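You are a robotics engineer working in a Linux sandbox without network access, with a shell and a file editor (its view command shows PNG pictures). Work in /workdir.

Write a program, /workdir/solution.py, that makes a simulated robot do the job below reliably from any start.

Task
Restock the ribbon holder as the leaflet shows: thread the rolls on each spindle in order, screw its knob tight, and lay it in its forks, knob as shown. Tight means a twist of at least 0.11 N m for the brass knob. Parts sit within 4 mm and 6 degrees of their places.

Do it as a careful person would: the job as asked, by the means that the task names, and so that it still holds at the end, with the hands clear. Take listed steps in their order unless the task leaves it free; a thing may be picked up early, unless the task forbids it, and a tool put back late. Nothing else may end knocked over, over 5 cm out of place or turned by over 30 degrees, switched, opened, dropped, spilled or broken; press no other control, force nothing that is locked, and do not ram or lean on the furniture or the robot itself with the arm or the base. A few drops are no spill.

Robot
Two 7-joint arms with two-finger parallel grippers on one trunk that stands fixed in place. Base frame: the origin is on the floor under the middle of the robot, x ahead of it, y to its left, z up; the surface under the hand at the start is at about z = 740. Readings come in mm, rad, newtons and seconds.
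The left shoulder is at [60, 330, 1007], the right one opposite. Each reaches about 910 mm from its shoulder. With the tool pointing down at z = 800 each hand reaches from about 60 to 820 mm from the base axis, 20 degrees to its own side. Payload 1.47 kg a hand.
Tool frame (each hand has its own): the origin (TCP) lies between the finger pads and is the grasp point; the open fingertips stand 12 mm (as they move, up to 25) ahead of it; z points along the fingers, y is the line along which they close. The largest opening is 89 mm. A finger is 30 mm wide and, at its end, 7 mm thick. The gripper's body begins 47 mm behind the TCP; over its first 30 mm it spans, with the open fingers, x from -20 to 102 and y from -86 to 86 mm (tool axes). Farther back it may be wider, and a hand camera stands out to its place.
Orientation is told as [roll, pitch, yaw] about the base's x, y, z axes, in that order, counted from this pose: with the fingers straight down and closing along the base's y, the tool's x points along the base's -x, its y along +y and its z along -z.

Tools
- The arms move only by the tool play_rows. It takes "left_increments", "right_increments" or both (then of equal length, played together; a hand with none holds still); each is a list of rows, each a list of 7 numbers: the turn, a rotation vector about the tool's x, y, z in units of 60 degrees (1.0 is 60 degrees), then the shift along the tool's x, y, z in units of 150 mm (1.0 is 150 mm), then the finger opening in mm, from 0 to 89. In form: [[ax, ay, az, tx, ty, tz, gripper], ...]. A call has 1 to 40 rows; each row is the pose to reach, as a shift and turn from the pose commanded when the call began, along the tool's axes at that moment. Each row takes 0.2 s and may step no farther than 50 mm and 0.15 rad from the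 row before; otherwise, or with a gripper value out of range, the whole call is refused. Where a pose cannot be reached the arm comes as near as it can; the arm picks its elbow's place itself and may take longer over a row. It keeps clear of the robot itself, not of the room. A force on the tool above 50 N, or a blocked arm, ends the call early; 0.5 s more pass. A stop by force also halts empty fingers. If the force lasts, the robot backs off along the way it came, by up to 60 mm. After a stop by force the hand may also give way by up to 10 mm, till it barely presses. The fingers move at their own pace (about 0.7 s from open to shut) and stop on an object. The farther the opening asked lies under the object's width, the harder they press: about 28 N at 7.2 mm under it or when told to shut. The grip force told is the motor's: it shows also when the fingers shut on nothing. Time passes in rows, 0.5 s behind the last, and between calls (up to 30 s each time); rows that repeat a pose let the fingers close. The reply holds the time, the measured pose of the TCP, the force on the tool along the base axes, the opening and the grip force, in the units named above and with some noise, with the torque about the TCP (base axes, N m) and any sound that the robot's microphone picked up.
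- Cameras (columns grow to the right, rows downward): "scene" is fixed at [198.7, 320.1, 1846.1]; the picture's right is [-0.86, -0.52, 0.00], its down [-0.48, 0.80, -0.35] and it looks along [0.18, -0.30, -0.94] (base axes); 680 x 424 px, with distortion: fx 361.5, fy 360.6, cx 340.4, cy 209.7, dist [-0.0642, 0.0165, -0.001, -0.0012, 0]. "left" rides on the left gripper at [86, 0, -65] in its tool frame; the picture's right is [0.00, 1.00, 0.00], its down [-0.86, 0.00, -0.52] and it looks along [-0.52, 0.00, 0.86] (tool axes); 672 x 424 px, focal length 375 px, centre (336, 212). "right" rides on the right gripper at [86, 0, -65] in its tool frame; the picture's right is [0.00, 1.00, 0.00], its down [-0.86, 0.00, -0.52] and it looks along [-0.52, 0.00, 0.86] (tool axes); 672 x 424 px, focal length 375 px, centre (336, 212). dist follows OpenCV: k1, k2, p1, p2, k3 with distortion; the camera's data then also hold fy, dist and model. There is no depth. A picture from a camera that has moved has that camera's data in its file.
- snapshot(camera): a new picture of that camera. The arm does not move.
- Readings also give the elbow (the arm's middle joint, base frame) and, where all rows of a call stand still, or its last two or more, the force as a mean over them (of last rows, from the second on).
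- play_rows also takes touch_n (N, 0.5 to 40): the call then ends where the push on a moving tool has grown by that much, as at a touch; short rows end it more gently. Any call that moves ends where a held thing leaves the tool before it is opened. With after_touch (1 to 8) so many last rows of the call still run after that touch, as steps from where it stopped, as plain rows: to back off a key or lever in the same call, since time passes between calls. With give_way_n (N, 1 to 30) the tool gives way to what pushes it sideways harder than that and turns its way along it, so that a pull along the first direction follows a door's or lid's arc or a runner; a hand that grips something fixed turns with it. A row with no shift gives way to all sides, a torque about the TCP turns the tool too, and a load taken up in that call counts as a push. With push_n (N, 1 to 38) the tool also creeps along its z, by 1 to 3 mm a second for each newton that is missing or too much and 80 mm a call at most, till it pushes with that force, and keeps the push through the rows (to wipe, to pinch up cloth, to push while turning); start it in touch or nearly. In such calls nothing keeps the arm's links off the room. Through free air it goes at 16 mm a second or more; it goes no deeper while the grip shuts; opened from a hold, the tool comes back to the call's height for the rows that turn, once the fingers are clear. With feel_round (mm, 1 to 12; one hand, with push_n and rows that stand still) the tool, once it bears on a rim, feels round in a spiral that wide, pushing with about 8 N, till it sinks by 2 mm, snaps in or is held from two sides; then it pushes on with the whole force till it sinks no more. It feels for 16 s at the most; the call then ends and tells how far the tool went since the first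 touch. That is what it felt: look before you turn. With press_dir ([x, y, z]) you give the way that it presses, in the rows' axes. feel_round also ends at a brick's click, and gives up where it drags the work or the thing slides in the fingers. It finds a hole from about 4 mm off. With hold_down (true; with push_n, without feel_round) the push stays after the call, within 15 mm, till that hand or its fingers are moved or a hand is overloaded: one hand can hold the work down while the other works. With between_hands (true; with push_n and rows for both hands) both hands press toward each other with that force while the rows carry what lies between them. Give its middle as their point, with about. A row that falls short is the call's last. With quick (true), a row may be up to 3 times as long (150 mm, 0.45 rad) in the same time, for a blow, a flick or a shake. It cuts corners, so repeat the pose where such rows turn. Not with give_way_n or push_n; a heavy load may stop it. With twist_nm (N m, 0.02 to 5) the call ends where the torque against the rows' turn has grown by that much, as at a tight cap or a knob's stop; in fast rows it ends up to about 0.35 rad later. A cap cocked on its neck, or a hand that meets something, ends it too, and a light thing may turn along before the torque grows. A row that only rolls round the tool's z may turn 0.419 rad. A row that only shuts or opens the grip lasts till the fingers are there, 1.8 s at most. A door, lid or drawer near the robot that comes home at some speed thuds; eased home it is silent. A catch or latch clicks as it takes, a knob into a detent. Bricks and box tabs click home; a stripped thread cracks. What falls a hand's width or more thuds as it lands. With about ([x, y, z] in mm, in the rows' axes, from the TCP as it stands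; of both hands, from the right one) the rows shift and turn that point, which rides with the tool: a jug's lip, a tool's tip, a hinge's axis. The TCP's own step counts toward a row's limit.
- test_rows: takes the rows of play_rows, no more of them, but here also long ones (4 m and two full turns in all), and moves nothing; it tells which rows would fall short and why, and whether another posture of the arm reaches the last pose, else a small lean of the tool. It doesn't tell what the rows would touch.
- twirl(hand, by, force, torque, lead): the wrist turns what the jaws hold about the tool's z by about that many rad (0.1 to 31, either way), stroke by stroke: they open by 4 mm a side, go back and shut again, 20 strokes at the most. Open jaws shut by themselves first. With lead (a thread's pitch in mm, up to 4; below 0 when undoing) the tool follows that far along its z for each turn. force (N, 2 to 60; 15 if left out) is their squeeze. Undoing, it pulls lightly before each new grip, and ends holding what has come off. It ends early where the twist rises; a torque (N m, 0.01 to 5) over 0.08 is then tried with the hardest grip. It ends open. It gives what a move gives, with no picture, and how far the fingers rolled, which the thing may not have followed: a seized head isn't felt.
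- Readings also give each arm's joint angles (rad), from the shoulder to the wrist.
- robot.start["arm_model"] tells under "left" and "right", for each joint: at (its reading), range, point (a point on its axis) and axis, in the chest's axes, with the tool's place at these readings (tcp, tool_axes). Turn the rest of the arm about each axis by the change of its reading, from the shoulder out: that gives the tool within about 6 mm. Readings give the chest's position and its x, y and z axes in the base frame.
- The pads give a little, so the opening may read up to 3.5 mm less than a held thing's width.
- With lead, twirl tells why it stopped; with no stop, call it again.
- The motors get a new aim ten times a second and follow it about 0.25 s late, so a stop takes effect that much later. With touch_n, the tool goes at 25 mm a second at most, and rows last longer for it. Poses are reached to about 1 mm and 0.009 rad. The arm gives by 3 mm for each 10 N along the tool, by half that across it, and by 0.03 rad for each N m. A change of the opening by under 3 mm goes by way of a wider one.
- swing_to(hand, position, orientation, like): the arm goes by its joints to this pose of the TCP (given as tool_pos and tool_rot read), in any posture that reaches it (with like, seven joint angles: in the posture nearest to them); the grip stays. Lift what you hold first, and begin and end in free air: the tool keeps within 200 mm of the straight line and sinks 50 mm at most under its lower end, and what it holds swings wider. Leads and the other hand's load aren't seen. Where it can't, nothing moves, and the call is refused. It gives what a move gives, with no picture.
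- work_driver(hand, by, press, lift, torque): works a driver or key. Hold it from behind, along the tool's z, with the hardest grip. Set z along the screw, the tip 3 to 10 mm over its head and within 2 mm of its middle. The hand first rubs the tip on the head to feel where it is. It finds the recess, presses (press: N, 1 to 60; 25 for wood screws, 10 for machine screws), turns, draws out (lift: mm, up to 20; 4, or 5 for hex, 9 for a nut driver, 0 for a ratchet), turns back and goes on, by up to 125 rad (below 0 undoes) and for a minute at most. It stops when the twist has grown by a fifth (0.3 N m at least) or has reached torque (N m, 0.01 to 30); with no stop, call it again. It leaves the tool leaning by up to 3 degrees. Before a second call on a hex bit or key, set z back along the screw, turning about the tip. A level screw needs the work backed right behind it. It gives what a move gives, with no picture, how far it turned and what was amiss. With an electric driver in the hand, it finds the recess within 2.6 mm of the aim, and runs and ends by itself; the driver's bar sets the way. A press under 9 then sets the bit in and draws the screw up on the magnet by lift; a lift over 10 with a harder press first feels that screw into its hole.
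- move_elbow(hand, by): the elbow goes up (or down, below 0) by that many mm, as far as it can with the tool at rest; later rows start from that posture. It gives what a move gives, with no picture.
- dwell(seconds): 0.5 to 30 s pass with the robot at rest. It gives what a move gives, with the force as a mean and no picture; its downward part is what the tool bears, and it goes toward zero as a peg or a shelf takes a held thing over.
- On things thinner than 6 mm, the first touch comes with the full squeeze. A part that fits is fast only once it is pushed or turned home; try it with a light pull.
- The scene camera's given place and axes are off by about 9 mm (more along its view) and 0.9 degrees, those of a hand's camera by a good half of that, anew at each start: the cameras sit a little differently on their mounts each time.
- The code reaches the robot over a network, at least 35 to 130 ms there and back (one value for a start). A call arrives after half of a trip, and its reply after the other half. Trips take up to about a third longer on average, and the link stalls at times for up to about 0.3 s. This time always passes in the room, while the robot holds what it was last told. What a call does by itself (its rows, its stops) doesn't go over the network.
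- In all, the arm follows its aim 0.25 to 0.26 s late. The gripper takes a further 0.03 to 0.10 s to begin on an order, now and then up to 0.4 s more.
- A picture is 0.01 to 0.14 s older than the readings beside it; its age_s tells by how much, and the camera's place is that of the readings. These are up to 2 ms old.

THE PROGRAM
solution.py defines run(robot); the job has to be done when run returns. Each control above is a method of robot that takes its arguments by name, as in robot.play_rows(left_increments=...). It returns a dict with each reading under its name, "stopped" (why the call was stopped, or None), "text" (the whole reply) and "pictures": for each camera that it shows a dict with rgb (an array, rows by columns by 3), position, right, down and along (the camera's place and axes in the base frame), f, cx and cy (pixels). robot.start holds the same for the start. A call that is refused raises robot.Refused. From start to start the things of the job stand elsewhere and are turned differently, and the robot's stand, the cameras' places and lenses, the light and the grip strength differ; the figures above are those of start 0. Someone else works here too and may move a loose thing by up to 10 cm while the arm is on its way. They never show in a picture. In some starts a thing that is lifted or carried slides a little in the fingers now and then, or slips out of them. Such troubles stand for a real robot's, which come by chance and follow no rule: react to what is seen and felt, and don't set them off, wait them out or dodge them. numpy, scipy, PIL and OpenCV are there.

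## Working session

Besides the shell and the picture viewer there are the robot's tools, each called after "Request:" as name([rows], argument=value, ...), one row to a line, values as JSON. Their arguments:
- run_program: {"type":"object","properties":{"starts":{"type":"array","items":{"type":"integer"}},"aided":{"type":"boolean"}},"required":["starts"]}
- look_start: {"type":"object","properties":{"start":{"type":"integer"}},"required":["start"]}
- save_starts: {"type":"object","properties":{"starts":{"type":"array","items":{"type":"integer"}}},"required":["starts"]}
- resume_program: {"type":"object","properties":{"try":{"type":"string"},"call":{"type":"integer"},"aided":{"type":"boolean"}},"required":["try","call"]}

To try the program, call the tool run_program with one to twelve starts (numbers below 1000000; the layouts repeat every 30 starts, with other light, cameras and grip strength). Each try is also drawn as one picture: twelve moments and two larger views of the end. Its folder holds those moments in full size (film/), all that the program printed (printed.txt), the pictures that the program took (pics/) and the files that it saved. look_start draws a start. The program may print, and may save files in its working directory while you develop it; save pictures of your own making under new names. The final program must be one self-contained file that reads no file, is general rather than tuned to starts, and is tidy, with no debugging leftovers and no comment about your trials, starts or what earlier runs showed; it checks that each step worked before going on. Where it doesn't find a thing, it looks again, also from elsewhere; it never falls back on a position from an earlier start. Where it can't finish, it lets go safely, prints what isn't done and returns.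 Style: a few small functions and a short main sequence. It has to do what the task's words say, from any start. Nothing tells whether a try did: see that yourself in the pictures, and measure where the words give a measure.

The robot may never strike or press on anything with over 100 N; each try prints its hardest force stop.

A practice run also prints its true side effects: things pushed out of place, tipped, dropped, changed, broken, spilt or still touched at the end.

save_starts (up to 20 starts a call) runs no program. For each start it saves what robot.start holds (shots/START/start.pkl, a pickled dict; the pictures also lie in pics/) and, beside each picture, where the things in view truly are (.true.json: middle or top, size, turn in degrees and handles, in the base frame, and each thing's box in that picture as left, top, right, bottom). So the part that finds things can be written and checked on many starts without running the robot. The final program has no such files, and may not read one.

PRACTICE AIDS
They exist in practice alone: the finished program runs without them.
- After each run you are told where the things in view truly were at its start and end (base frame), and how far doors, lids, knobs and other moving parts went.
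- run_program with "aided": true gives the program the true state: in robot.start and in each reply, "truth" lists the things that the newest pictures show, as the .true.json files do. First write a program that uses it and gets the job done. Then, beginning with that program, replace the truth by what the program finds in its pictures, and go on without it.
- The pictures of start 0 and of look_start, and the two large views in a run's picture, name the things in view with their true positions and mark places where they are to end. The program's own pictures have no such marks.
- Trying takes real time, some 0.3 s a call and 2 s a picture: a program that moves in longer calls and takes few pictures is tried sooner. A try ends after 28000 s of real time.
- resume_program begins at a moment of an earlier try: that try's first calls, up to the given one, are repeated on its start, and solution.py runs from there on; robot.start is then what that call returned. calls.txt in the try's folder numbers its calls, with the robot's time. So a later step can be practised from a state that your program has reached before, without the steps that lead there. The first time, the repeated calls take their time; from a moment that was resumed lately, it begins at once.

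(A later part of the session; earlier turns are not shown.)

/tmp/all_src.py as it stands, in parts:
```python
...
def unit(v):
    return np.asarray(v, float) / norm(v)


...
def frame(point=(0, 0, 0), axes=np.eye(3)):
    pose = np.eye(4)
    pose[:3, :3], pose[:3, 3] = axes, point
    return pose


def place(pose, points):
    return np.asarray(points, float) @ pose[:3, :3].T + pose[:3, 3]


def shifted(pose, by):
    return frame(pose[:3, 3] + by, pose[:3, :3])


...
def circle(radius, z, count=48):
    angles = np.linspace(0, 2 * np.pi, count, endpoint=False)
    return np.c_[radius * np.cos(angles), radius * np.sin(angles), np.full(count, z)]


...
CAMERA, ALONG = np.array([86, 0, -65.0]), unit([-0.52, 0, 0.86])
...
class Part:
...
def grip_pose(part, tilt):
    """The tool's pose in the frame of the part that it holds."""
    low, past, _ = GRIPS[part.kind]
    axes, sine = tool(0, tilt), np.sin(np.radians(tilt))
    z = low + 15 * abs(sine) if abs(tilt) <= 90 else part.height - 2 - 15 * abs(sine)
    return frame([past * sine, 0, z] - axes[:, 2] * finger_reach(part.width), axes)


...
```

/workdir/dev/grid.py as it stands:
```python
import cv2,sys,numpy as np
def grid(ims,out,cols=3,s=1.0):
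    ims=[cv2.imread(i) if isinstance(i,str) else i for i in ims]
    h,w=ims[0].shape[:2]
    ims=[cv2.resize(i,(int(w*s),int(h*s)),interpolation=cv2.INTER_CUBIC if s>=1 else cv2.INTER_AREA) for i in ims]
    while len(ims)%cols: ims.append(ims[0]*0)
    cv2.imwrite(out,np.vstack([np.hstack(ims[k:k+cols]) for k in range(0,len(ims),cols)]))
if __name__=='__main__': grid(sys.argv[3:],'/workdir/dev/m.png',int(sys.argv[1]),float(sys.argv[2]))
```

```bash
cd /workdir; cat src/g_hand.py src/h_job.py
```

```text
# ---------------------------------------------------------------- picking up and putting down

def approach(arm, part, pose):
    """The pose from which the hand closes in on a grasp."""
    if part.kind == "assembly":
        return pose @ frame(-55 * Z)
    return arm.within_reach(shifted(pose, (85 if part.kind == "spindle" else 55) * Z))


def confirm(cell, arm, part, pose):
    """Looks at a part from over its grasp; tells whether it is still where it was."""
    middle, axis, arm.opening, views = part.middle, part.pose[:3, 2], opening_for(part), []
    if part.kind == "roll" and part.standing:
        stops = [approach(arm, part, pose)]
    elif part.standing and pose[2, 2] < -0.97:
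        stops = [shifted(raised(pose, CLEAR_Z), aside * pose[:3, 1]) for aside in (-45, 45)]
    else:
        stops = [viewpoint(arm, middle * [1, 1, 0] + [-40, aside, TABLE], 300, 0) for aside in (-55, 55)]
    for stop in stops:
        travel(cell, arm, arm.within_reach(stop))
        views.append(arm.look())
    if not locate(cell, part, views, near(cell, part, 130)):
        return False
    if part.kind == "spindle" and part.standing:
        guesses = [spun(part.pose, yaw) for yaw in range(0, 60, 10)]
        part.pose = best_trace(views, "spindle", guesses, (9, 9, 0, 0, 0, 0.3))[0]
    return norm(part.middle - middle) < 15 and part.pose[:3, 2] @ axis > 0.95


def take(cell, arm, part, grip):
    """Grasps a part, feeling its way in, and lifts it a little."""
    price, pose = best_spin(arm, part, part.pose, grip, 25, cell.obstacles(part))
    if price == np.inf:
        raise Mishap(f"there is no room round the {part.name}")
    arm.opening, start = opening_for(part), approach(arm, part, pose)
    travel(cell, arm, start)
    if arm.flipped:
        straighten(cell, arm)
        travel(cell, arm, start)
    part.lost = True
    if not arm.move(pose, 10, touch_n=5):
        arm.move(start, 15)
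        raise Mishap(f"the fingers met something over the {part.name}")
    if part.kind == "knob" and part.standing:
        centre, share = trace([arm.look()], pose @ inv(grip), *outline("knob"), FLAT)
        pose = centre @ grip if share > 0.4 else pose
    arm.settle(pose, tolerance=0.6 if part.kind == "knob" else 1.5)
    arm.grip(0)
    if not -5 < arm.gap - part.width < 2:
        arm.grip(opening_for(part))
        arm.move(start, 15)
        raise Mishap(f"the fingers did not close on the {part.name}")
    arm.load, arm.in_hand = part, inv(arm.pose) @ (part.pose if part.kind == "spindle" else pose @ inv(grip))
    if part.kind == "spindle" and part.standing:
        head, share = trace([arm.look()], part.pose, *outline("spindle"), FLAT)
        arm.in_hand = inv(arm.pose) @ (head if share > 0.4 else part.pose)
    arm.move(shifted(arm.pose, 25 * Z), 8)


def check_hold(arm, slack):
    """Measures in a picture how the part sits in the fingers."""
    held = arm.pose @ arm.in_hand
    guesses = [held @ frame(slide * Z) for slide in ((0, -3, 3, -6, -9, -12) if slack[2] else [0])]
    pose, share = best_trace([arm.look()], arm.load.name, guesses, slack)
    if share < 0.35:
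        raise Mishap(f"the {arm.load.name} has shifted in the fingers")
    arm.in_hand = inv(arm.pose) @ pose


def aim(cell, arm, goal, step=10):
    """The tool pose that best brings the held part to a goal."""
    price, pose = best_spin(arm, arm.load, arm.bench @ goal.pose, inv(arm.in_hand), goal.lift,
                            cell.obstacles(*goal.beside), step)
    if price == np.inf:
        raise Mishap(f"the {arm.load.name} can't be put in place as it is held")
    return pose


def release(arm, rise):
    part, arm.load = arm.load, None
    part.pose, part.lost = arm.pose @ arm.in_hand, False
    arm.grip(opening_for(part) - 2)
    arm.move(arm.within_reach(shifted(arm.pose, rise * Z)), 25)


def put_down(cell, arm, goal):
    pose, part = aim(cell, arm, goal), arm.load
    travel(cell, arm, shifted(pose, goal.lift * Z))
    arm.move(shifted(pose, -2 * Z), 3, touch_n=3)
    release(arm, 70)
    part.pose, part.dropped = arm.bench @ goal.pose, not part.standing


def fetch(cell, part, goal):
    """Brings a part into a hand, held so that it can be put at the goal; returns that arm."""
    for _ in range(6):
        if part.lost:
            seek(cell, part)
        arm, grip, pose, stopover = plan_fetch(cell, part, goal)
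        if confirm(cell, arm, part, pose):
            take(cell, arm, part, grip)
            if not stopover:
                return arm
            put_down(cell, arm, stopover)
    raise Mishap(f"the {part.name} could not be picked up")


def free_hands(cell):
    """Puts down what a hand still holds, and opens empty fingers."""
    for arm in cell.arms:
        for goal in free_places(cell, arm.load, arm.pose[:3, 3]) if arm.load else []:
            if arm.load and best_spin(arm, arm.load, arm.bench @ goal.pose, inv(arm.in_hand), goal.lift,
                                      cell.obstacles())[0] < np.inf:
                put_down(cell, arm, goal)
        if not arm.load and arm.opening == 0:
            arm.grip(max(arm.gap + 10, 44))


def let_go(cell):
    """Leaves both hands empty and raised, as far as that can be done."""
    try:
        free_hands(cell)
    except Mishap as mishap:
        print("While letting go:", mishap)
    for arm in cell.arms:
        if not arm.load:
            arm.move(arm.within_reach(raised(arm.pose, CLEAR_Z)), 25)


def achieve(cell, step, *arguments):
    """Repeats a step that checks its own work until it has worked."""
    for arm in cell.arms:
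        arm.balks = 0
    for attempt in range(5):
        try:
            if attempt:
                free_hands(cell)
            return step(cell, *arguments, attempt)
        except (Mishap, cell.arms[0].robot.Refused) as mishap:
            print(f"{step.__name__}: {mishap}")
    raise Unfinished(f"{step.__name__} failed again and again")


# ---------------------------------------------------------------- the job

class Stack:
    """One spindle's share of the job: its rolls, its socket and its forks, and the parts joined so far."""

    def __init__(self, names, socket_y, forks):
        self.names, self.socket, self.forks = list(names), np.array([0, socket_y, SOCKET_FLOOR]), np.array(forks)
        self.parts, self.whole, self.turned = [], None, 0

    def at(self, z):
        return frame(self.socket + z * Z)

    @property
    def top(self):
        return COLLAR + sum(part.height for part in self.parts if part.kind == "roll")

    def add(self, cell, part, z):
        part.pose, part.lost, part.loose = cell.bench @ self.at(z), False, False
        self.parts.append(part)


def stands_in(cell, stack):
    """Whether two pictures show a spindle's stud upright over this socket."""
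    tip = stack.socket + TIP * Z
    return all(stud_contrast(view, place(view.arm.bench, tip)) > 0.2 for view in look_round(cell, tip, 190))


def check_socket(cell, stack, attempt):
    """Notes a spindle that is seated already, in place of the one that the survey found least clearly."""
    if stands_in(cell, stack):
        stack.add(cell, cell.loose("spindle")[-1], 0)


def has_roll(view, stack, name):
    """Whether a picture from above shows this roll on the parts joined so far."""
    face = place(view.arm.bench @ stack.at(stack.top + height(name)), circle(19, 0))
    return shows(view, face, name, stack.parts[-1].name)


def has_knob(cell, stack):
    """Whether two pictures show a knob on the stud."""
    head = stack.socket + np.vstack([circle(radius, SHOULDER + 30) for radius in (6, 10, 14)])
    return all(shows(view, place(view.arm.bench, head), "knob", stack.names[-1])
               for view in look_round(cell, head[0], 220))


def set_aside(cell, part, attempt):
    """Moves a part to bare table, well away from the sockets."""
    places = [goal for goal in free_places(cell, part, part.middle) if norm(goal.pose[:2, 3] / [95, 190]) > 1]
    goal = next((goal for goal in places if plan_grasp(cell, part, part.pose, goal)), None)
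    if goal:
        put_down(cell, fetch(cell, part, goal), goal)


def insert_hex(arm, socket):
    """Feels for the socket's rim, dips one flat of the hex in, slides it to the wall, rights it and lowers it;
    tells whether it sank."""
    lead = max((socket[:3, :3] @ turn(Z, a) @ X for a in range(30, 390, 60)), key=lambda flat: flat @ arm.pose[:3, 1])
    rim = socket[:3, 3] + (BLOCK[1][2] - SOCKET_FLOOR) * Z

    def held(ahead, z, lean):
        tilt = turn(np.cross(Z, lead), lean)
        return frame(rim + lead * (20 + ahead) + z * Z - tilt @ lead * 20, tilt @ socket[:3, :3]) @ inv(arm.in_hand)

    arm.move(shifted(arm.pose, 12 * lead))
    arm.move(held(12, -4, 0), 2.5, touch_n=2)
    arm.in_hand = arm.in_hand @ frame((rim - place(arm.pose, arm.in_hand[:3, 3])) * Z)
    arm.play(line(arm.pose, held(12, 10, 0)) + line(held(12, 10, 0), held(-5, 8, 11), 10))
    arm.settle(held(-5, 8, 11), arm.in_hand[:3, 3], 1)
    arm.move(held(-5, -6, 11), 1.5, touch_n=2)
    z = (place(arm.pose @ arm.in_hand, socket[:3, :3].T @ lead * 20) - rim)[2]
    arm.play([held(ahead, z, 11) for ahead in np.linspace(-3.5, 2, 5)]
             + [held(2, z, lean) for lean in np.linspace(11, 0, 9)] + [held(2, z - 1.5, 0), held(0, z - 2, 0)])
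    arm.move(held(0, -15, 0), 2, touch_n=4)
    return (arm.pose @ arm.in_hand - socket)[2, 3] < 7


def seat_spindle(cell, stack, attempt):
    spindle, goal = cell.nearest("spindle", place(cell.bench, stack.socket)), Goal(stack.at(0), 42)
    if spindle.lost and stands_in(cell, stack):
        return stack.add(cell, spindle, 0)
    arm = fetch(cell, spindle, goal)
    pose = aim(cell, arm, goal, 60)
    travel(cell, arm, shifted(pose, goal.lift * Z))
    if not insert_hex(arm, pose @ arm.in_hand):
        arm.move(shifted(pose, goal.lift * Z), 10)
        raise Mishap("the hex head did not sink into its socket")
    release(arm, 95)
    if not stands_in(cell, stack):
        spindle.lost = spindle.dropped = True
        raise Mishap("the spindle does not stand in its socket")
    stack.add(cell, spindle, 0)


def slide_on(cell, arm, stack, goal):
    """Lowers the held roll along the spindle as far as the hand has room; tells whether it went on."""
    hover = shifted(aim(cell, arm, goal), goal.lift * Z)
    shaft, boxes = np.vstack(stack.parts[0].solids()), gripper_boxes(opening_for(arm.load))[4:]
    depth = max(d for d in np.linspace(0, goal.lift, 20) if d == 0 or clearance(shifted(hover, -d * Z), boxes, shaft) > 6)
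    for offset in [np.zeros(3), *circle(2, 0, 4)]:
        arm.move(shifted(hover, offset))
        arm.settle(shifted(hover, offset), arm.in_hand[:3, 3], 0.8)
        arm.move(shifted(hover, offset - depth * Z), 5, touch_n=4)
        if place(inv(arm.bench @ stack.at(SHOULDER)) @ arm.pose, arm.in_hand[:3, 3])[2] < -8:
            return True
    arm.move(hover)
    return False


def thread_roll(cell, stack, name, attempt):
    roll, low = cell.loose(name)[0], max(stack.top + 1, TIP - 100)
    if roll.dropped and any(has_roll(view, stack, name) for view in look_round(cell, stack.socket + TIP * Z, 190)):
        return stack.add(cell, roll, stack.top)
    goal = Goal(stack.at(low), TIP + 10 - low, stack.parts)
    arm = fetch(cell, roll, goal)
    travel(cell, arm, shifted(aim(cell, arm, goal), goal.lift * Z))
    check_hold(arm, (9, 9, 3, 0, 0, 0))
    if not slide_on(cell, arm, stack, goal):
        raise Mishap(f"the {name} roll does not go on the spindle")
    release(arm, CLEAR_Z - arm.pose[2, 3])
    if not has_roll(arm.look(), stack, name):
        roll.lost = roll.dropped = True
        raise Mishap(f"the {name} roll is not on the spindle")
    stack.add(cell, roll, stack.top)


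def set_on_stud(arm, pose):
    """Feels for the stud's top with the knob's flange, then lowers the knob's hole on it; tells whether it sank."""
    def touch(offset):
        arm.move(shifted(arm.pose, max(pose[2, 3] + 8 - arm.pose[2, 3], 0) * Z))
        arm.move(shifted(pose, offset + 8 * Z))
        arm.settle(shifted(pose, offset + 8 * Z), arm.in_hand[:3, 3], 0.4)
        arm.move(shifted(arm.pose, -12 * Z), 1, touch_n=2.5)
        return arm.pose[2, 3]
    top = touch(8 * pose[:3, 1])
    return any(touch(offset) < top - 1.6 for offset in [np.zeros(3), *circle(1.5, 0, 6), *circle(3, 0, 8)])


def put_knob_on(cell, stack, knob):
    """Sets a knob on the stud; returns the arm that holds it there."""
    goal = Goal(stack.at(TIP - 3), 12, stack.parts)
    arm = fetch(cell, knob, goal)
    travel(cell, arm, arm.within_reach(shifted(aim(cell, arm, goal), 55 * Z)))
    check_hold(arm, FLAT)
    pose = aim(cell, arm, goal)
    if not set_on_stud(arm, pose):
        arm.move(shifted(pose, 20 * Z))
        raise Mishap("the knob does not go on the stud")
    arm.load = None
    return arm


def reach_knob(cell, stack, knob):
    """Brings open fingers round a knob that is on the stud already; returns that arm."""
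    goal = Goal(stack.at(SHOULDER + 3), 12, stack.parts)
    arm, grip = plan_direct(cell, knob, cell.bench @ goal.pose, goal)
    pose = best_spin(arm, knob, arm.bench @ goal.pose, grip, goal.lift, cell.obstacles(*stack.parts))[1]
    arm.opening, arm.in_hand = opening_for(knob), inv(grip)
    travel(cell, arm, approach(arm, knob, pose))
    if not arm.move(pose, 10, touch_n=4):
        raise Mishap("the fingers met something over the knob")
    arm.settle(pose)
    return arm


def screw_knob(cell, stack, attempt):
    knob = cell.nearest("knob", place(cell.bench, stack.socket + TIP * Z))
    arm = (reach_knob if knob.dropped and has_knob(cell, stack) else put_knob_on)(cell, stack, knob)
    for _ in range(4):
        reply = arm.robot.twirl(hand=arm.side, by=25, lead=1.25, torque=0.16)
        arm.read(reply)
        stack.turned += reply["fingers rolled"]
        if arm.stopped:
            break
    knob.pose, knob.dropped = arm.pose @ arm.in_hand, True
    tight = "torque asked for" in str(arm.stopped) and stack.turned > 25  # a cocked knob jams in its first turns
    arm.grip(50)
    arm.move(arm.within_reach(shifted(arm.pose, 50 * Z)), 25)
    if not tight:
        raise Mishap("the knob did not come tight")
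    stack.add(cell, knob, SHOULDER)
    stack.whole = Assembly(stack.parts[1:-1], cell.bench @ stack.at(0))
    cell.parts = [part for part in cell.parts if part not in stack.parts] + [stack.whole]


def close_gap(arm, whole):
    """Moves the open hand to the last roll of a spindle in its forks, and slides the rolls toward the hex head."""
    axis = whole.pose[:3, 2]
    pose = shifted(arm.pose, axis * ((place(whole.pose, (SHOULDER - 15) * Z) - arm.pose[:3, 3]) @ axis))
    if not arm.move(pose, 10, touch_n=4) or norm((arm.pose - pose)[:3, 3]) > 6:
        raise Mishap("the fingers did not get to the last roll")
    arm.settle(pose, tolerance=0.8)
    arm.grip(whole.width - 4)
    arm.move(shifted(arm.pose, (1.5 - whole.gap) * axis), 1.5)
    arm.grip(whole.width + 14)
    whole.gap = 0


def lower_into_forks(arm, pose, lift):
    """Lowers the held spindle until it is borne; tells whether that is at the bottom of the forks."""
    for along in 0, 3, -3:
        hover = shifted(pose, lift * Z + along * (pose @ arm.in_hand)[:3, 2])
        arm.move(hover)
        arm.settle(hover, tolerance=0.8)
        arm.move(shifted(hover, -(lift + 10) * Z), 2, touch_n=6)
        if arm.pose[2, 3] < pose[2, 3] + 8:
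            return True
    arm.move(hover)
    return False


def lies_in_forks(cell, stack, goal):
    """Whether pictures show the full spindle at its place; where they show it elsewhere, that is noted."""
    views = look_round(cell, stack.forks, 300, (0 * X, -120 * X))
    wanted, whole = views[0].arm.bench @ goal.pose, stack.whole
    if locate(cell, whole, views, near(cell, whole, 120)):
        ends = np.outer([COLLAR, SHOULDER], Z)
        off = place(whole.pose, ends) - place(wanted, ends)
        return np.all((off > [-7, -8, -22]) & (off < [7, 8, 9]))
    return False


def lay_spindle(cell, stack, attempt):
    whole, goal = stack.whole, Goal(frame(np.add(stack.forks, FORKS_MIDDLE * Y), turn(X, 90)), 30)
    if whole.lost and has_knob(cell, stack):
        whole.pose, whole.lost = cell.bench @ stack.at(0), False
    if whole.lost:
        seek(cell, whole)
    arm, grip = plan_direct(cell, whole, whole.pose, goal)
    whole.pose = arm.bench @ inv(cell.bench) @ whole.pose
    take(cell, arm, whole, grip)
    if whole.standing:  # lifted by a roll, the spindle sinks until its knob bears on the rolls
        arm.in_hand, whole.gap = arm.in_hand @ frame(-whole.play * Z), whole.play
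    travel(cell, arm, shifted(aim(cell, arm, goal, 5), goal.lift * Z))
    check_hold(arm, (2, 2, 9, 0, 0, 0))
    if not lower_into_forks(arm, aim(cell, arm, goal, 5), goal.lift):
        raise Mishap("the spindle does not sink into its forks")
    release(arm, 0)
    if whole.gap:
        close_gap(arm, whole)
    arm.move(shifted(arm.pose, 70 * Z), 25)
    if not lies_in_forks(cell, stack, goal):
        raise Mishap("the spindle does not lie in its forks")
    whole.loose = False


def plan_stacks(cell):
    """The two stacks, each at the socket on the side where its rolls lie."""
    narrow, wide = (np.mean([part.middle[1] for part in cell.parts if part.name in names and not part.lost])
                    for names in (NARROW, WIDE))
    side = SOCKET_Y if narrow > wide else -SOCKET_Y
    return [Stack(NARROW, side, FRONT_FORKS), Stack(WIDE, -side, BACK_FORKS)]


def restock(cell):
    achieve(cell, survey)
    stacks = plan_stacks(cell)
    for stack in stacks:
        achieve(cell, check_socket, stack)
    for part in cell.parts:
        if part.lost:
            achieve(cell, seek, part)
    for knob in cell.loose("knob"):
        if any(norm(knob.pose[:3, 3] - place(cell.bench, stack.socket)) < 90 for stack in stacks):
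            achieve(cell, set_aside, knob)
    for stack in stacks:
        if not stack.parts:
            achieve(cell, seat_spindle, stack)
    for stack in stacks:
        for name in stack.names:
            achieve(cell, thread_roll, stack, name)
        achieve(cell, screw_knob, stack)
        achieve(cell, lay_spindle, stack)


def run(robot):
    cell = Cell(robot)
    try:
        restock(cell)
    except Unfinished as reason:
        print(f"Stopped: {reason}. Not in place:", ", ".join(part.name for part in cell.parts if part.loose))
        let_go(cell)
```

```bash
cd /workdir; ls runs | tail -30; cat dev/wrap.py; cat dev/lg.sh; cat dev/lib.py; cat dev/x9.py; cat dev/y1.py; cat dev/inject.py
```

```text
021_start64
021_start67
021_start70
021_start71
021_start73
021_start81
021_start82
021_start83
021_start85
021_start87
021_start88
021_start89
022_start60
022_start61
022_start62
022_start67
022_start71
022_start79
023_start60
023_start62
023_start65
023_start71
023_start73
023_start81
024_start60
024_start62
024_start65
024_start66
024_start71
024_start73


# ======== dev wrapper
import pickle, time, traceback, sys as _sys
class _Rec:
    def __init__(s, robot):
        s.r, s.start, s.n = robot, robot.start, 0
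        s.f, s.log, s.t = open('rec.pkl', 'wb'), open('log.txt', 'w'), robot.start['t']
        s.save('start', {}, robot.start)
    def save(s, name, kw, rep):
        rep = dict(rep)
        if rep.get('pictures'): rep['pictures'] = {c: {**p, 'rgb': cv2.imencode('.png', p['rgb'])[1]} for c, p in rep['pictures'].items()}
        pickle.dump((name, kw, rep), s.f); s.f.flush()
    def say(s, *a): print(*a, file=s.log, flush=True)
    def __getattr__(s, name):
        if name == 'Refused': return s.r.Refused
        def call(**kw):
            s.n += 1
            if s.n > 900: raise RuntimeError('dev cap')
            who = '<'.join(f.name for f in traceback.extract_stack()[::-1] if f.name not in ('call', 'play', 'wrapped', 'achieve', '<genexpr>', '<listcomp>'))
            who = who.replace('<steer<travel', '').split('<restock')[0].split('<_run')[0].split('<run')[0]
            rep = getattr(s.r, name)(**kw); s.save(name, kw, rep); s.t = rep.get('t', s.t)
            h = kw.get('hand') or ('left' if 'left_increments' in kw else 'right' if 'right_increments' in kw else None)
            if h: s.say(s.n, f"t{rep['t']:.0f}", h[0], who, len(kw.get(h + '_increments', [])), rep[h + '_tool_pos'], 'F', rep[h + '_force'], 'gap', rep[h + '_finger_gap'], 'q', np.round(rep[h + '_joint angles'], 1).tolist(), 'ez', int(rep[h + '_elbow'][2]), (rep['stopped'] or '')[:150], *[l[:200] for l in rep['text'].split('\n') if l and not l.startswith(('t:', 'left_', 'right_', 'chest', 'left joints', 'right joints', 'stopped'))])
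            else: s.say(s.n, name, who)
            return rep
        return call
_run = run
def _spy(rec, name, show):
    f = globals()[name]
    def wrapped(*a, **k):
        out = f(*a, **k); msg = show(out, *a)
        if msg: rec.say('   ', name, msg)
        return out
    globals()[name] = wrapped
def _spies(rec):
    np.set_printoptions(suppress=True, precision=1, linewidth=200)
    _spy(rec, 'trace', lambda o, v, p, ol, f, sl, *a: None if _sys._getframe(2).f_code.co_name in ('find_rolls', '<genexpr>') else f"{(difference(p, o[0]) * [1, 1, 1, 57.3, 57.3, 57.3])} {o[1]:.2f} at {o[0][:3, 3]}")
    _spy(rec, 'stud_contrast', lambda o, *a: f"{o:.2f}")
    _spy(rec, 'best_trace', lambda o, v, n, g, sl: f"{n} {(difference(g[0], o[0]) * [1, 1, 1, 57.3, 57.3, 57.3])} {o[1]:.2f} at {o[0][:3, 3]}")
    _spy(rec, 'shows', lambda o, v, p, n, m: f"{n} {m} {o}")
    _spy(rec, 'locate', lambda o, c, p, *a: f"{p.name} {o} {None if p.pose is None else (p.middle, p.pose[:3, 2])}")
    _spy(rec, 'plan_fetch', lambda o, c, p, g: f"{p.name} {o[0].side} tilt {np.degrees(np.arccos(-o[1][2, 2])):.0f} polar {o[0].polar(o[2])} stretch {o[0].stretch(o[2]):.0f} stopover {o[3] and o[3].pose[:2, 3]}")
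def run(robot):
    rec = _Rec(robot); _spies(rec)
    plain = print
    globals()['print'] = lambda *a, **k: plain(*a, **k) if k else (plain(f'[{rec.n} t{rec.t:.0f}]', *a), rec.say('!!!', *a))
    try: _run(rec)
    except Exception: rec.say(traceback.format_exc()); plain(traceback.format_exc()[-500:])
    plain('end', rec.n, rec.t)
#!/bin/sh
# lg.sh run from to
awk -v a=$2 -v b=$3 '/^[0-9]+ /{n=$1} n>=a && n<=b' /workdir/runs/$1*/log.txt | sed 's/stopped in row \([0-9]*\) ([a-z]* hand): the force on the tool changed by.*/TOUCH row \1/; s/<fetch//; s/<travel//; s/, /,/g' | cut -c1-${4:-210}
import pickle,sys,glob,types,json,os,numpy as np,cv2,warnings
warnings.filterwarnings('ignore')
np.set_printoptions(suppress=True,linewidth=220,precision=1)
sys.path.insert(0,'/workdir/dev')
def source(): return ''.join(open(f).read() for f in sorted(glob.glob('/workdir/src/*.py')))
open('/tmp/all_src.py','w').write(source()); exec(compile(source(),'/tmp/all_src.py','exec'),globals())
from grid import grid as montage
def views_of(run):
    S=pickle.load(open(f'/workdir/runs/{run}/shots.pkl','rb')); arms={s:types.SimpleNamespace(side=s,mount=np.zeros(6)) for s in('left','right')}; V=[]
    for s in S:
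        a=arms[s['cam']]; a.pose=s['pose']; a.gap=s['gap']; V.append(View(s['pic'],a)); V[-1].truth=s.get('truth')
    return V,arms
RUNS=sorted(os.path.basename(f) for f in glob.glob('/workdir/runs/016_*'))
NAMES='red orange yellow green blue purple white pink teal black gold brown'.split()
def ordered(start):
    "all things in their true order (merge of partial lists)"
    L=[json.load(open(f'/workdir/shots/{start%30}/pics/000_{c}.true.json'))['things'] for c in ('scene','left','right')]
    for f in glob.glob(f'/workdir/runs/01[56]_start*/shots.pkl'):
        if int(f.split('start')[1].split('/')[0])%30==start%30:
            for s in pickle.load(open(f,'rb')):
                T=s['truth']
                if isinstance(T,dict): T=sum([v['things'] if isinstance(v,dict) else v for v in T.values() if isinstance(v,(list,dict))],[])
                L.append(T)
    return max(L,key=len)
def calibrated(run):
    V,arms=views_of(run)
    for s,m in pickle.load(open('/workdir/dev/cal.pkl','rb'))[run].items(): arms[s].mount=m
    return V,arms
def crop(v,c,mm=35,size=220,pts=(),img=None):
    uv=v.project(np.array(c,float)); r=mm*v.f/np.linalg.norm(v.pose[:3,3]-c); k=size/2/r
    if not(0<uv[0]<672 and 0<uv[1]<424): return None
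    M=np.array([[k,0,size/2-k*uv[0]],[0,k,size/2-k*uv[1]]])
    im=cv2.warpAffine(np.nan_to_num(v.image[:,:,::-1] if img is None else img,nan=128).clip(0,255).astype(np.uint8),M,(size,size),flags=cv2.INTER_CUBIC)
    if im.ndim==2: im=cv2.cvtColor(im,cv2.COLOR_GRAY2BGR)
    for P,col in pts:
        for q in v.project(P): cv2.circle(im,tuple(int(round(x)) for x in M@[*q,1]),1,col,-1)
    return im
def records(run):
    out=[]; f=open(glob.glob(f'/workdir/runs/{run}*/rec.pkl')[0],'rb')
    while True:
        try: name,kw,rep=pickle.load(f)
        except Exception: return out
        out.append((name,kw,rep))
def decoded(rep):
    rep=dict(rep)
    if rep.get('pictures'): rep['pictures']={c:{**p,'rgb':cv2.imdecode(p['rgb'],1)} for c,p in rep['pictures'].items()}
    return rep
class Rec:
    "views of a recorded run, calibrated by its own survey"
    def __init__(s,run):
        s.R=records(run); s.dir=os.path.dirname(glob.glob(f'/workdir/runs/{run}*/rec.pkl')[0]); s.cell=Cell(types.SimpleNamespace(start=s.R[0][2])); s.arms={a.side:a for a in s.cell.arms}
        s.log=open(s.dir+'/log.txt').read().split('\n'); s.who={int(l.split()[0]):l.split()[2] for l in s.log if ' snapshot ' in l}
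        f=s.dir+'/cal.pkl'
        if not os.path.exists(f):
            V=[s.view(n) for n,w in s.who.items() if 'survey' in w][:11]; B=spot_bench(V[0]); c={}
            for k,a in s.arms.items():
                v=[x for x in V[1:] if x.arm is a]; calibrate(a,v,place(B,[80,0,0])[:2],(270,540)); a.bench=fit_bench(v,B)
                c[k]=(a.mount,a.bench,np.nanmedian(tint(np.vstack([table_colours(x) for x in v])),0))
            pickle.dump(c,open(f,'wb'))
        for k,(m,b,t) in pickle.load(open(f,'rb')).items(): a=s.arms[k]; a.mount,a.bench,a.table_tint=m,b,t
    def view(s,n):
        cam=s.R[n][1]['camera']; a=s.arms[cam]
        a.read(next(r for _,_,r in s.R[n::-1] if cam+'_tool_pos' in r and 'stopped' in r and r.get(cam+'_tool_pos') is not None))
        rep=decoded(s.R[n][2]); v=View(rep['pictures'][cam],a); v.tool=a.pose; v.gap=a.gap; v.n=n; v.raw=rep['pictures'][cam]['rgb']
        T=rep.get('truth') or []
        if isinstance(T,dict): T=sum([x['things'] if isinstance(x,dict) else x for x in T.values() if isinstance(x,(list,dict))],[])
        v.truth=T; return v
    def views(s,pat): 
        import re
        return [s.view(n) for n,w in s.who.items() if re.search(pat,w)]
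def label(im,t): cv2.putText(im,str(t),(3,14),0,.45,(0,0,0),3); cv2.putText(im,str(t),(3,14),0,.45,(0,255,255),1); return im
from lib import *
r=Rec(sys.argv[1]); a,b=map(int,sys.argv[2:4])
ims=[label(cv2.cvtColor(r.view(n).raw,cv2.COLOR_RGB2BGR),f'{n} {r.who[n][5:45]}') for n in r.who if a<=n<=b]
montage(ims,'m.png',int(sys.argv[4]) if len(sys.argv)>4 else 2,float(sys.argv[5]) if len(sys.argv)>5 else 1)
from lib import *
r=Rec(sys.argv[1]); pat=sys.argv[2]
for n in map(int,sys.argv[3:]):
    v=r.view(n)
    print(n,r.who[n][:40],v.tool[:3,3],'x',v.tool[:3,0].round(2)*100,[{k:t[k] for k in t if k not in('box',)} for t in v.truth if pat in t['name']])

# ======== dev fault injection
_DROPS = dict(@DROPS@)
_plain_play = Arm.play
def _play(self, poses, **o):
    if self.load and _DROPS.get(self.load.kind, 0) > 0 and _sys._getframe(1).f_code.co_name == 'fly' and len(poses) > 9 and _armed(self):
        rng = np.random.default_rng(int(abs(self.pose[:3, 3]).sum() * 1000))
        k = int(rng.integers(max(4, len(poses) // 3), len(poses) - 4))
        _DROPS[self.load.kind] -= 1; self.load.injected = True
        _plain_play(self, poses[:k])
        load, self.load, self.opening = self.load, None, self.load.width + 12
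        _plain_play(self, poses[k:k + 2] + [poses[k + 1]])
        self.load, self.opening = load, 0
        return _plain_play(self, [self.pose] * 2)
    return _plain_play(self, poses, **o)
def _armed(arm):
    names = [f.name for f in traceback.extract_stack()]
    return 'put_down' not in names and not getattr(arm.load, 'injected', False)
Arm.play = _play
if '@MODE@' == 'knob':
    def _carry(cell, stack, knob, attempt):
        goal = Goal(stack.at(TIP - 3), 12, stack.parts)
        arm = fetch(cell, knob, goal)
        travel(cell, arm, arm.within_reach(shifted(aim(cell, arm, goal), 55 * Z)))
        check_hold(arm, FLAT)
        places = [g for g in free_places(cell, knob, place(cell.bench, [-60, -250 * arm.sign * -1, 0]))]
        put_down(cell, arm, next(g for g in places if best_spin(arm, knob, arm.bench @ g.pose, inv(arm.in_hand), 25, cell.obstacles())[0] < np.inf))
        knob.injected = False; print('carried')
    def restock(cell):
        achieve(cell, survey)
        stacks = plan_stacks(cell)
        for k in range(6):
            knobs = cell.loose('knob')
            if not knobs: break
            knob = knobs[k % len(knobs)]
            try: achieve(cell, _carry, stacks[k % 2], knob)
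            except Unfinished as e:
                print('FAILED', e); free_hands(cell); knob.loose = False
```

```bash
cd /workdir; dev/lg.sh 024_start66 140 215 170
```

```text
140 t298 l _play<move<release<thread_roll 6 [420.7,129.9,985.9] F [0.7,-0.8,-1.0] gap 66.1 q [0.5,-0.2,-0.3,2.2,0.6,1.2,-2.0] ez 1306 
141 snapshot look<thread_roll
    shows green yellow True
    plan_fetch blue left tilt 35 polar [ 556.4   -5.4 -237.    -0.3   -0.5  -34.6] stretch 383 stopover None
142 t303 l _play<fly<confirm<thread_roll 20 [615.6,279.4,823.9] F [0.3,0.2,0.8] gap 68.0 q [0.2,0.3,-0.2,2.2,1.3,0.4,-1.8] ez 1267 
143 snapshot look<confirm<thread_roll
    locate blue True (array([618.2,274.1,749.8]),array([0.,0.,1.]))
144 t305 l _play<fly<take<thread_roll 4 [613.4,276.5,825.7] F [-0.2,0.4,0.2] gap 68.0 q [0.3,0.3,-0.2,2.2,1.3,0.4,-1.8] ez 1268 
145 t308 l _play<move<take<thread_roll 7 [612.2,277.3,768.7] F [-1.0,-0.4,0.0] gap 68.0 q [0.2,0.5,-0.1,2.1,1.6,0.4,-2.1] ez 1242 
146 t309 l _play<move<settle<take<thread_roll 2 [613.8,277.5,770.0] F [-0.1,0.0,-0.2] gap 68.0 q [0.2,0.5,-0.1,2.1,1.6,0.4,-2.0] ez 1242 
147 t311 l _play<grip<take<thread_roll 2 [613.8,277.8,770.0] F [-0.6,0.2,1.2] gap 0.1 q [0.2,0.5,-0.1,2.1,1.5,0.4,-2.0] ez 1242 
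148 t312 l _play<grip<take<thread_roll 2 [613.8,277.8,770.0] F [0.1,0.4,-0.1] gap 68.3 q [0.2,0.5,-0.1,2.1,1.5,0.4,-2.0] ez 1242 
149 t314 l _play<move<take<thread_roll 5 [613.5,278.3,825.5] F [0.7,0.0,0.6] gap 68.3 q [0.2,0.3,-0.2,2.2,1.3,0.4,-1.8] ez 1265 
!!! thread_roll: the fingers did not close on the blue
150 t318 l _play<fly<look_at<seek<thread_roll 16 [508.6,275.6,1019.5] F [-0.6,-0.3,-0.6] gap 68.3 q [0.1,-0.4,0.1,2.5,-0.1,0.5,0.2] ez 1293 
151 snapshot look<look_at<seek<thread_roll
152 t320 l _play<fly<look_at<seek<thread_roll 8 [618.2,367.2,1021.5] F [0.7,0.4,-0.2] gap 68.3 q [0.1,-0.1,-0.1,2.2,0.1,0.5,-0.1] ez 1303 
153 snapshot look<look_at<seek<thread_roll
154 t322 l _play<fly<look_at<seek<thread_roll 9 [616.4,184.4,1019.1] F [-0.7,-0.2,-0.7] gap 68.3 q [0.2,0.0,0.1,2.1,-0.3,0.6,0.5] ez 1297 
155 snapshot look<look_at<seek<thread_roll
    locate blue True (array([657.7,342.9,749.8]),array([0.,0.,1.]))
    plan_fetch blue left tilt 35 polar [ 592.     1.3 -237.    -0.    -0.6   -1.3] stretch 396 stopover None
156 t326 l _play<fly<confirm<thread_roll 13 [653.2,344.9,822.9] F [0.1,0.5,-0.2] gap 68.3 q [-0.1,0.4,0.1,2.3,0.2,-0.2,-0.2] ez 1252 
157 snapshot look<confirm<thread_roll
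    locate blue True (array([657.1,342.4,749.8]),array([0.,0.,1.]))
158 t328 l _play<fly<take<thread_roll 4 [649.8,341.2,825.2] F [-0.2,0.6,-0.2] gap 68.3 q [-0.1,0.4,0.1,2.3,0.2,-0.2,-0.2] ez 1257 
159 t331 l _play<move<take<thread_roll 7 [650.4,342.7,771.1] F [0.7,-0.4,-0.5] gap 68.3 q [-0.1,0.6,0.1,2.2,0.2,-0.3,-0.2] ez 1229 
160 t332 l _play<grip<take<thread_roll 2 [650.3,342.7,771.2] F [-0.8,-0.5,-0.2] gap 51.6 q [-0.1,0.6,0.1,2.2,0.2,-0.3,-0.2] ez 1229 
161 t334 l _play<move<take<thread_roll 5 [650.6,342.4,796.4] F [0.8,-0.1,-0.6] gap 51.6 q [-0.1,0.5,0.1,2.3,0.2,-0.2,-0.2] ez 1239 
162 t340 l _play<fly<thread_roll 29 [421.7,128.2,966.5] F [0.1,0.0,0.4] gap 51.6 q [0.4,-0.1,-0.2,2.3,0.6,1.2,-2.0] ez 1302 
163 snapshot look<check_hold<thread_roll
    best_trace blue [ 0.9 -0.6 -0.8 -0.  -0.   0. ] 1.00 at [418.2 121.5 934.5]
164 t342 l _play<move<slide_on<thread_roll 2 [423.9,131.2,969.2] F [0.1,-0.6,-0.1] gap 51.6 q [0.4,-0.1,-0.2,2.3,0.6,1.2,-2.0] ez 1305 
165 t343 l _play<move<settle<slide_on<thread_roll 2 [423.5,131.5,968.4] F [0.1,-0.9,0.9] gap 51.6 q [0.4,-0.1,-0.2,2.3,0.6,1.2,-2.0] ez 1302 
166 t344 l _play<move<settle<slide_on<thread_roll 2 [422.5,131.0,969.3] F [-0.7,0.4,0.1] gap 51.6 q [0.4,-0.1,-0.2,2.3,0.6,1.2,-2.0] ez 1302 
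167 t348 l _play<move<slide_on<thread_roll 19 [422.3,132.2,884.1] F [0.7,-0.1,-0.1] gap 51.6 q [0.4,0.0,-0.2,2.4,0.7,1.0,-2.2] ez 1300 
168 t349 l _play<grip<release<thread_roll 2 [422.3,132.2,884.1] F [0.9,-0.3,-0.1] gap 65.6 q [0.4,0.0,-0.2,2.4,0.7,1.0,-2.2] ez 1300 
169 t351 l _play<move<release<thread_roll 6 [421.7,131.8,986.2] F [0.2,0.5,0.7] gap 65.6 q [0.4,-0.2,-0.2,2.2,0.6,1.2,-2.0] ez 1305 
170 snapshot look<thread_roll
    shows blue green True
    plan_fetch purple left tilt 70 polar [ 245.4    5.2 -242.2   -1.2    0.3 -105.2] stretch 350 stopover None
171 t356 l _play<fly<confirm<thread_roll 20 [302.8,352.4,817.2] F [0.1,-0.9,0.3] gap 68.0 q [-0.1,0.4,-0.6,2.4,0.8,1.7,-3.1] ez 1253 
172 snapshot look<confirm<thread_roll
    locate purple False (array([302.6,342.8,749.8]),array([0.,0.,1.]))
173 t363 l _play<fly<look_at<seek<thread_roll 31 [197.6,339.9,1020.1] F [0.1,0.3,0.5] gap 68.0 q [-0.9,-2.0,-0.0,2.9,0.4,1.8,-0.7] ez 943 
174 snapshot look<look_at<seek<thread_roll
175 t365 l _play<fly<look_at<seek<thread_roll 9 [303.6,430.8,1021.6] F [-0.5,0.3,-0.2] gap 68.0 q [-0.9,-1.3,0.2,2.9,0.6,1.2,-0.9] ez 1144 
176 snapshot look<look_at<seek<thread_roll
177 t369 l _play<fly<look_at<seek<thread_roll 16 [306.2,249.9,1018.4] F [0.6,-1.2,-0.4] gap 68.0 q [-0.6,-1.7,0.6,2.9,0.8,1.4,-0.4] ez 1017 
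178 snapshot look<look_at<seek<thread_roll
    locate purple True (array([302.7,343.5,749.8]),array([0.,0.,1.]))
    plan_fetch purple left tilt 70 polar [ 245.6    5.4 -242.2   -1.2    0.3 -105.4] stretch 350 stopover None
179 t378 l _play<fly<confirm<thread_roll 37 [304.5,350.4,822.5] F [0.5,0.1,-0.3] gap 68.0 q [-0.4,0.4,-0.3,2.4,0.7,1.6,-3.0] ez 1262 
180 snapshot look<confirm<thread_roll
    locate purple False (array([302.7,343.5,749.8]),array([0.,0.,1.]))
181 t385 l _play<fly<look_at<seek<thread_roll 30 [195.4,349.0,1018.4] F [-0.4,0.7,0.1] gap 68.0 q [-0.9,-2.0,-0.1,2.9,0.4,1.8,-0.7] ez 945 
182 snapshot look<look_at<seek<thread_roll
183 t387 l _play<fly<look_at<seek<thread_roll 8 [305.8,435.4,1019.4] F [0.2,0.7,0.0] gap 68.0 q [-0.8,-1.2,0.1,2.9,0.5,1.1,-0.9] ez 1153 
184 snapshot look<look_at<seek<thread_roll
185 t391 l _play<fly<look_at<seek<thread_roll 16 [303.3,254.7,1019.6] F [0.8,-1.0,0.8] gap 68.0 q [-0.5,-1.7,0.6,2.9,0.8,1.4,-0.4] ez 1020 
186 snapshot look<look_at<seek<thread_roll
    locate purple True (array([302.9,343.5,749.8]),array([0.,0.,1.]))
    plan_fetch purple left tilt 70 polar [ 245.8    5.4 -242.2   -1.2    0.3 -105.4] stretch 351 stopover None
187 t400 l _play<fly<confirm<thread_roll 37 [305.0,352.8,819.2] F [0.7,0.3,-0.1] gap 68.0 q [-0.3,0.4,-0.4,2.4,0.7,1.6,-3.0] ez 1258 
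188 snapshot look<confirm<thread_roll
    locate purple False (array([302.9,343.5,749.8]),array([0.,0.,1.]))
189 t407 l _play<fly<look_at<seek<thread_roll 31 [194.8,345.5,1020.4] F [0.7,0.2,0.4] gap 68.0 q [-0.9,-2.0,-0.1,2.9,0.4,1.8,-0.7] ez 941 
190 snapshot look<look_at<seek<thread_roll
191 t410 l _play<fly<look_at<seek<thread_roll 9 [304.0,435.0,1019.4] F [-0.6,-0.6,-0.6] gap 68.0 q [-0.8,-1.2,0.1,2.9,0.5,1.2,-0.9] ez 1152 
192 snapshot look<look_at<seek<thread_roll
193 t414 l _play<fly<look_at<seek<thread_roll 16 [304.4,256.1,1020.6] F [-0.1,-0.3,0.3] gap 68.0 q [-0.5,-1.7,0.6,2.9,0.8,1.4,-0.4] ez 1016 
194 snapshot look<look_at<seek<thread_roll
    locate purple True (array([302.7,343.2,749.8]),array([0.,0.,1.]))
    plan_fetch purple left tilt 70 polar [ 245.5    5.3 -242.2   -1.2    0.3 -105.3] stretch 350 stopover None
195 t422 l _play<fly<confirm<thread_roll 38 [305.5,352.5,818.3] F [-0.2,-0.1,0.7] gap 68.0 q [-0.3,0.4,-0.4,2.4,0.7,1.6,-3.0] ez 1258 
196 snapshot look<confirm<thread_roll
    locate purple False (array([302.7,343.2,749.8]),array([0.,0.,1.]))
197 t431 l _play<fly<look_at<seek<thread_roll 31 [194.1,345.4,1020.5] F [-0.8,0.9,0.5] gap 68.0 q [-3.1,2.0,3.1,3.0,-0.1,1.7,0.1] ez 924 
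198 snapshot look<look_at<seek<thread_roll
199 t432 l _play<fly<straighten<look_at<seek<thread_roll 15 [193.5,347.1,1050.1] F [-0.2,0.0,-0.3] gap 68.0 q [-3.1,1.9,3.1,2.9,-0.1,1.6,0.0] ez 961  left hand out of rea
200 t434 l _play<fly<look_at<seek<thread_roll 9 [304.6,435.4,1018.5] F [0.8,0.2,0.3] gap 68.0 q [-2.7,1.6,2.5,2.8,-0.8,1.3,0.2] ez 1039 
201 snapshot look<look_at<seek<thread_roll
202 t439 l _play<fly<straighten<look_at<seek<thread_roll 18 [447.6,225.4,1179.1] F [0.4,0.3,-0.4] gap 68.0 q [-2.1,0.3,2.5,1.6,-0.2,1.7,0.1] ez 1300 
203 t442 l swing<straighten<look_at<seek<thread_roll 0 [445.9,226.4,1176.9] F [0.4,0.7,-0.1] gap 67.7 q [0.3,-0.2,-0.1,1.6,-0.0,1.7,0.0] ez 1305 
204 t446 l _play<fly<look_at<seek<thread_roll 13 [304.9,255.4,1018.9] F [-1.3,0.6,-0.2] gap 67.7 q [0.3,-1.3,0.1,2.9,-0.1,1.1,0.4] ez 1123 
205 snapshot look<look_at<seek<thread_roll
    locate purple True (array([302.9,343.2,749.8]),array([0.,0.,1.]))
    plan_fetch purple left tilt 70 polar [ 245.8    5.3 -242.2   -1.2    0.3 -105.3] stretch 350 stopover None
206 t454 l _play<fly<confirm<thread_roll 37 [302.2,353.8,819.2] F [0.4,0.2,0.1] gap 67.7 q [0.9,-1.6,-1.9,2.4,-0.5,1.5,-1.7] ez 993 
207 snapshot look<confirm<thread_roll
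    locate purple False (array([302.9,343.2,749.8]),array([0.,0.,1.]))
208 t462 l _play<fly<straighten<look_at<seek<thread_roll 36 [448.2,222.6,1177.7] F [-1.0,0.3,-0.3] gap 67.7 q [1.1,-0.2,-0.6,1.6,-0.2,1.7,0.1] ez 1302 
209 t464 l swing<straighten<look_at<seek<thread_roll 0 [445.8,226.3,1176.6] F [0.4,-0.4,-0.4] gap 67.6 q [0.4,-0.2,-0.1,1.7,-0.0,1.7,0.0] ez 1305 
210 t468 l _play<fly<look_at<seek<thread_roll 15 [194.4,346.2,1022.4] F [0.0,-0.2,0.3] gap 67.7 q [0.1,-2.0,-0.1,2.9,-0.2,1.7,0.1] ez 929 
211 snapshot look<look_at<seek<thread_roll
212 t470 l _play<fly<look_at<seek<thread_roll 9 [305.2,436.3,1019.7] F [0.2,0.2,0.9] gap 67.7 q [0.1,-1.4,-0.5,2.9,-0.5,1.1,-0.0] ez 1086 
213 snapshot look<look_at<seek<thread_roll
214 t474 l _play<fly<look_at<seek<thread_roll 16 [305.5,254.6,1019.4] F [-0.6,-0.2,0.0] gap 67.7 q [0.4,-1.3,0.1,2.9,-0.2,1.1,0.5] ez 1128 
215 snapshot look<look_at<seek<thread_roll
    locate purple True (array([302.8,343.1,749.8]),array([0.,0.,1.]))
    plan_fetch purple left tilt 70 polar [ 245.6    5.3 -242.2   -1.2    0.3 -105.3] stretch 350 stopover None
```

```bash
cd /workdir/dev; python3 x9.py 024_start66 171 180 3 0.7; ./lg.sh 024_start66 255 300 170 | grep -v "look_at<seek"
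```

```text
    locate purple True (array([302.9,343.1,749.8]),array([0.,0.,1.]))
    plan_fetch purple left tilt 70 polar [ 245.7    5.3 -242.2   -1.2    0.3 -105.3] stretch 350 stopover None
256 t597 l _play<fly<confirm<thread_roll 38 [301.7,349.5,818.1] F [-1.0,-0.4,0.2] gap 67.8 q [0.9,-1.7,-1.9,2.4,-0.6,1.5,-1.7] ez 967 
257 snapshot look<confirm<thread_roll
    locate purple False (array([302.9,343.1,749.8]),array([0.,0.,1.]))
    locate purple True (array([302.5,343.4,749.8]),array([0.,0.,1.]))
    plan_fetch purple left tilt 70 polar [ 245.3    5.4 -242.2   -1.2    0.3 -105.4] stretch 350 stopover None
266 t626 l _play<fly<confirm<thread_roll 37 [306.9,353.7,820.7] F [0.2,0.0,-0.4] gap 67.9 q [1.0,-1.4,-1.9,2.4,-0.4,1.4,-1.9] ez 1053 
267 snapshot look<confirm<thread_roll
    locate purple False (array([302.5,343.4,749.8]),array([0.,0.,1.]))
    locate purple True (array([302.9,343.3,749.8]),array([0.,0.,1.]))
    plan_fetch purple left tilt 70 polar [ 245.7    5.4 -242.2   -1.2    0.3 -105.4] stretch 350 stopover None
276 t654 l _play<fly<confirm<thread_roll 38 [303.6,352.9,820.4] F [0.2,-0.6,-0.5] gap 67.9 q [0.9,-1.7,-1.8,2.4,-0.6,1.5,-1.7] ez 970 
277 snapshot look<confirm<thread_roll
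    locate purple False (array([302.9,343.3,749.8]),array([0.,0.,1.]))
!!! thread_roll: the purple could not be picked up
    locate purple True (array([302.8,343.4,749.8]),array([0.,0.,1.]))
    plan_fetch purple left tilt 70 polar [ 245.6    5.4 -242.2   -1.2    0.3 -105.4] stretch 350 stopover None
286 t682 l _play<fly<confirm<thread_roll 38 [303.8,355.2,819.6] F [-0.2,0.1,0.8] gap 67.9 q [0.9,-1.7,-1.8,2.4,-0.6,1.5,-1.7] ez 969 
287 snapshot look<confirm<thread_roll
    locate purple False (array([302.8,343.4,749.8]),array([0.,0.,1.]))
    locate purple True (array([303. ,343.4,749.8]),array([0.,0.,1.]))
    plan_fetch purple left tilt 70 polar [ 245.8    5.4 -242.2   -1.2    0.3 -105.4] stretch 351 stopover None
296 t711 l _play<fly<confirm<thread_roll 37 [303.9,352.3,819.9] F [0.4,0.6,-0.8] gap 68.1 q [0.9,-1.7,-1.8,2.4,-0.6,1.5,-1.7] ez 968 
297 snapshot look<confirm<thread_roll
    locate purple False (array([303. ,343.4,749.8]),array([0.,0.,1.]))
```

View /workdir/dev/m.png

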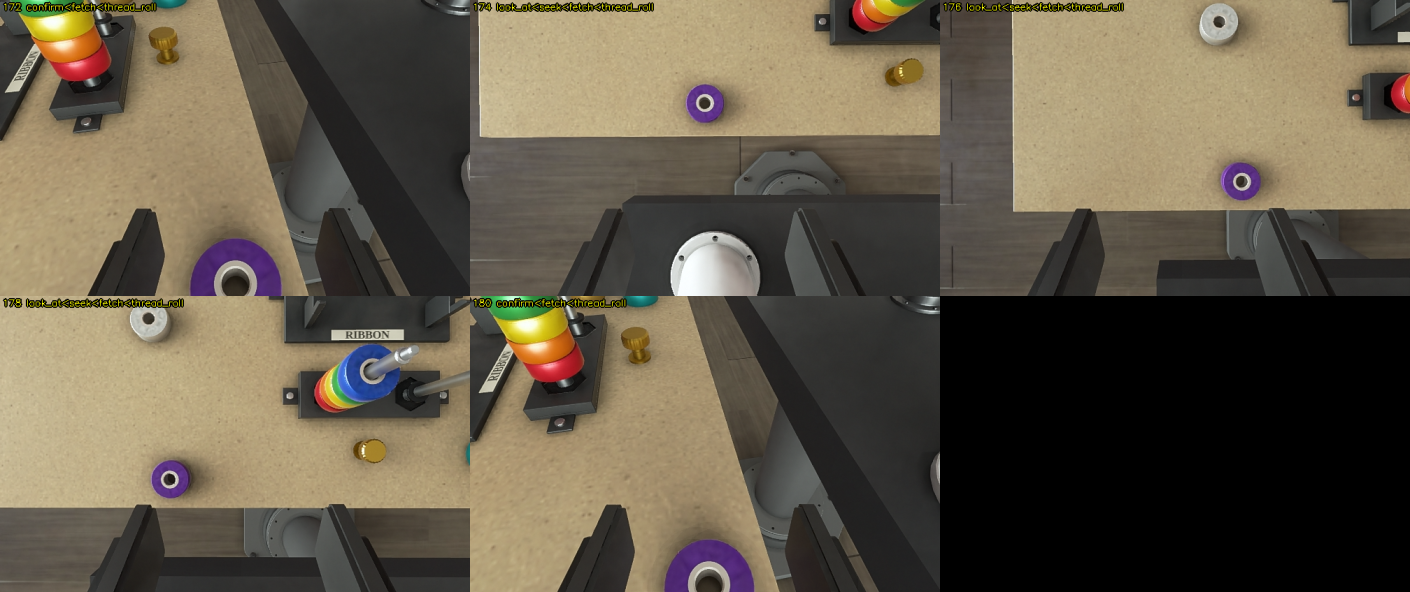

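```bash
cd /workdir/dev; cat ed.py; cat > z1.py <<'E'
from lib import *
for name in 'purple','pink':
    p=Part(name,frame([0,0,0]))
    for t in (0,20,25,35,45,50,55,65,70,80,85):
        T=shifted(grip_pose(p,t),55*Z); cam=place(T,CAMERA); al=T[:3,:3]@ALONG; dn=T[:3,:3]@unit([-0.86,0,-0.52])
        P=circle(12.25,p.height)-cam; v=212+375*(P@dn)/(P@al)
        print(name,t,round(T[2,2],2),v.min().round(),v.max().round())
E
python3 z1.py
```

```text
def sub(f,a,b):
    f='/workdir/'+f; s=open(f).read(); assert a in s,(f,a); open(f,'w').write(s.replace(a,b))
def cut(f,a,b,new):
    f='/workdir/'+f; s=open(f).read(); i=s.index(a); j=s.index(b,i) if b else len(s); open(f,'w').write(s[:i]+new+s[j:])
A,B,C,D,E,F,G,H=['src/'+n+'.py' for n in 'a_motion b_vision c_parts d_bench e_cell f_plan g_hand h_job'.split()]
W='dev/wrap.py'
purple 0 -1.0 207.0 257.0
purple 20 -0.94 240.0 294.0
purple 25 -0.91 250.0 305.0
purple 35 -0.82 271.0 327.0
purple 45 -0.71 294.0 352.0
purple 50 -0.64 305.0 364.0
purple 55 -0.57 317.0 377.0
purple 65 -0.42 341.0 404.0
purple 70 -0.34 353.0 418.0
purple 80 -0.17 377.0 444.0
purple 85 -0.09 389.0 457.0
pink 0 -1.0 220.0 271.0
pink 20 -0.94 247.0 304.0
pink 25 -0.91 256.0 313.0
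pink 35 -0.82 274.0 334.0
pink 45 -0.71 295.0 356.0
pink 50 -0.64 305.0 368.0
pink 55 -0.57 316.0 380.0
pink 65 -0.42 338.0 404.0
pink 70 -0.34 349.0 416.0
pink 80 -0.17 370.0 439.0
pink 85 -0.09 381.0 450.0
```

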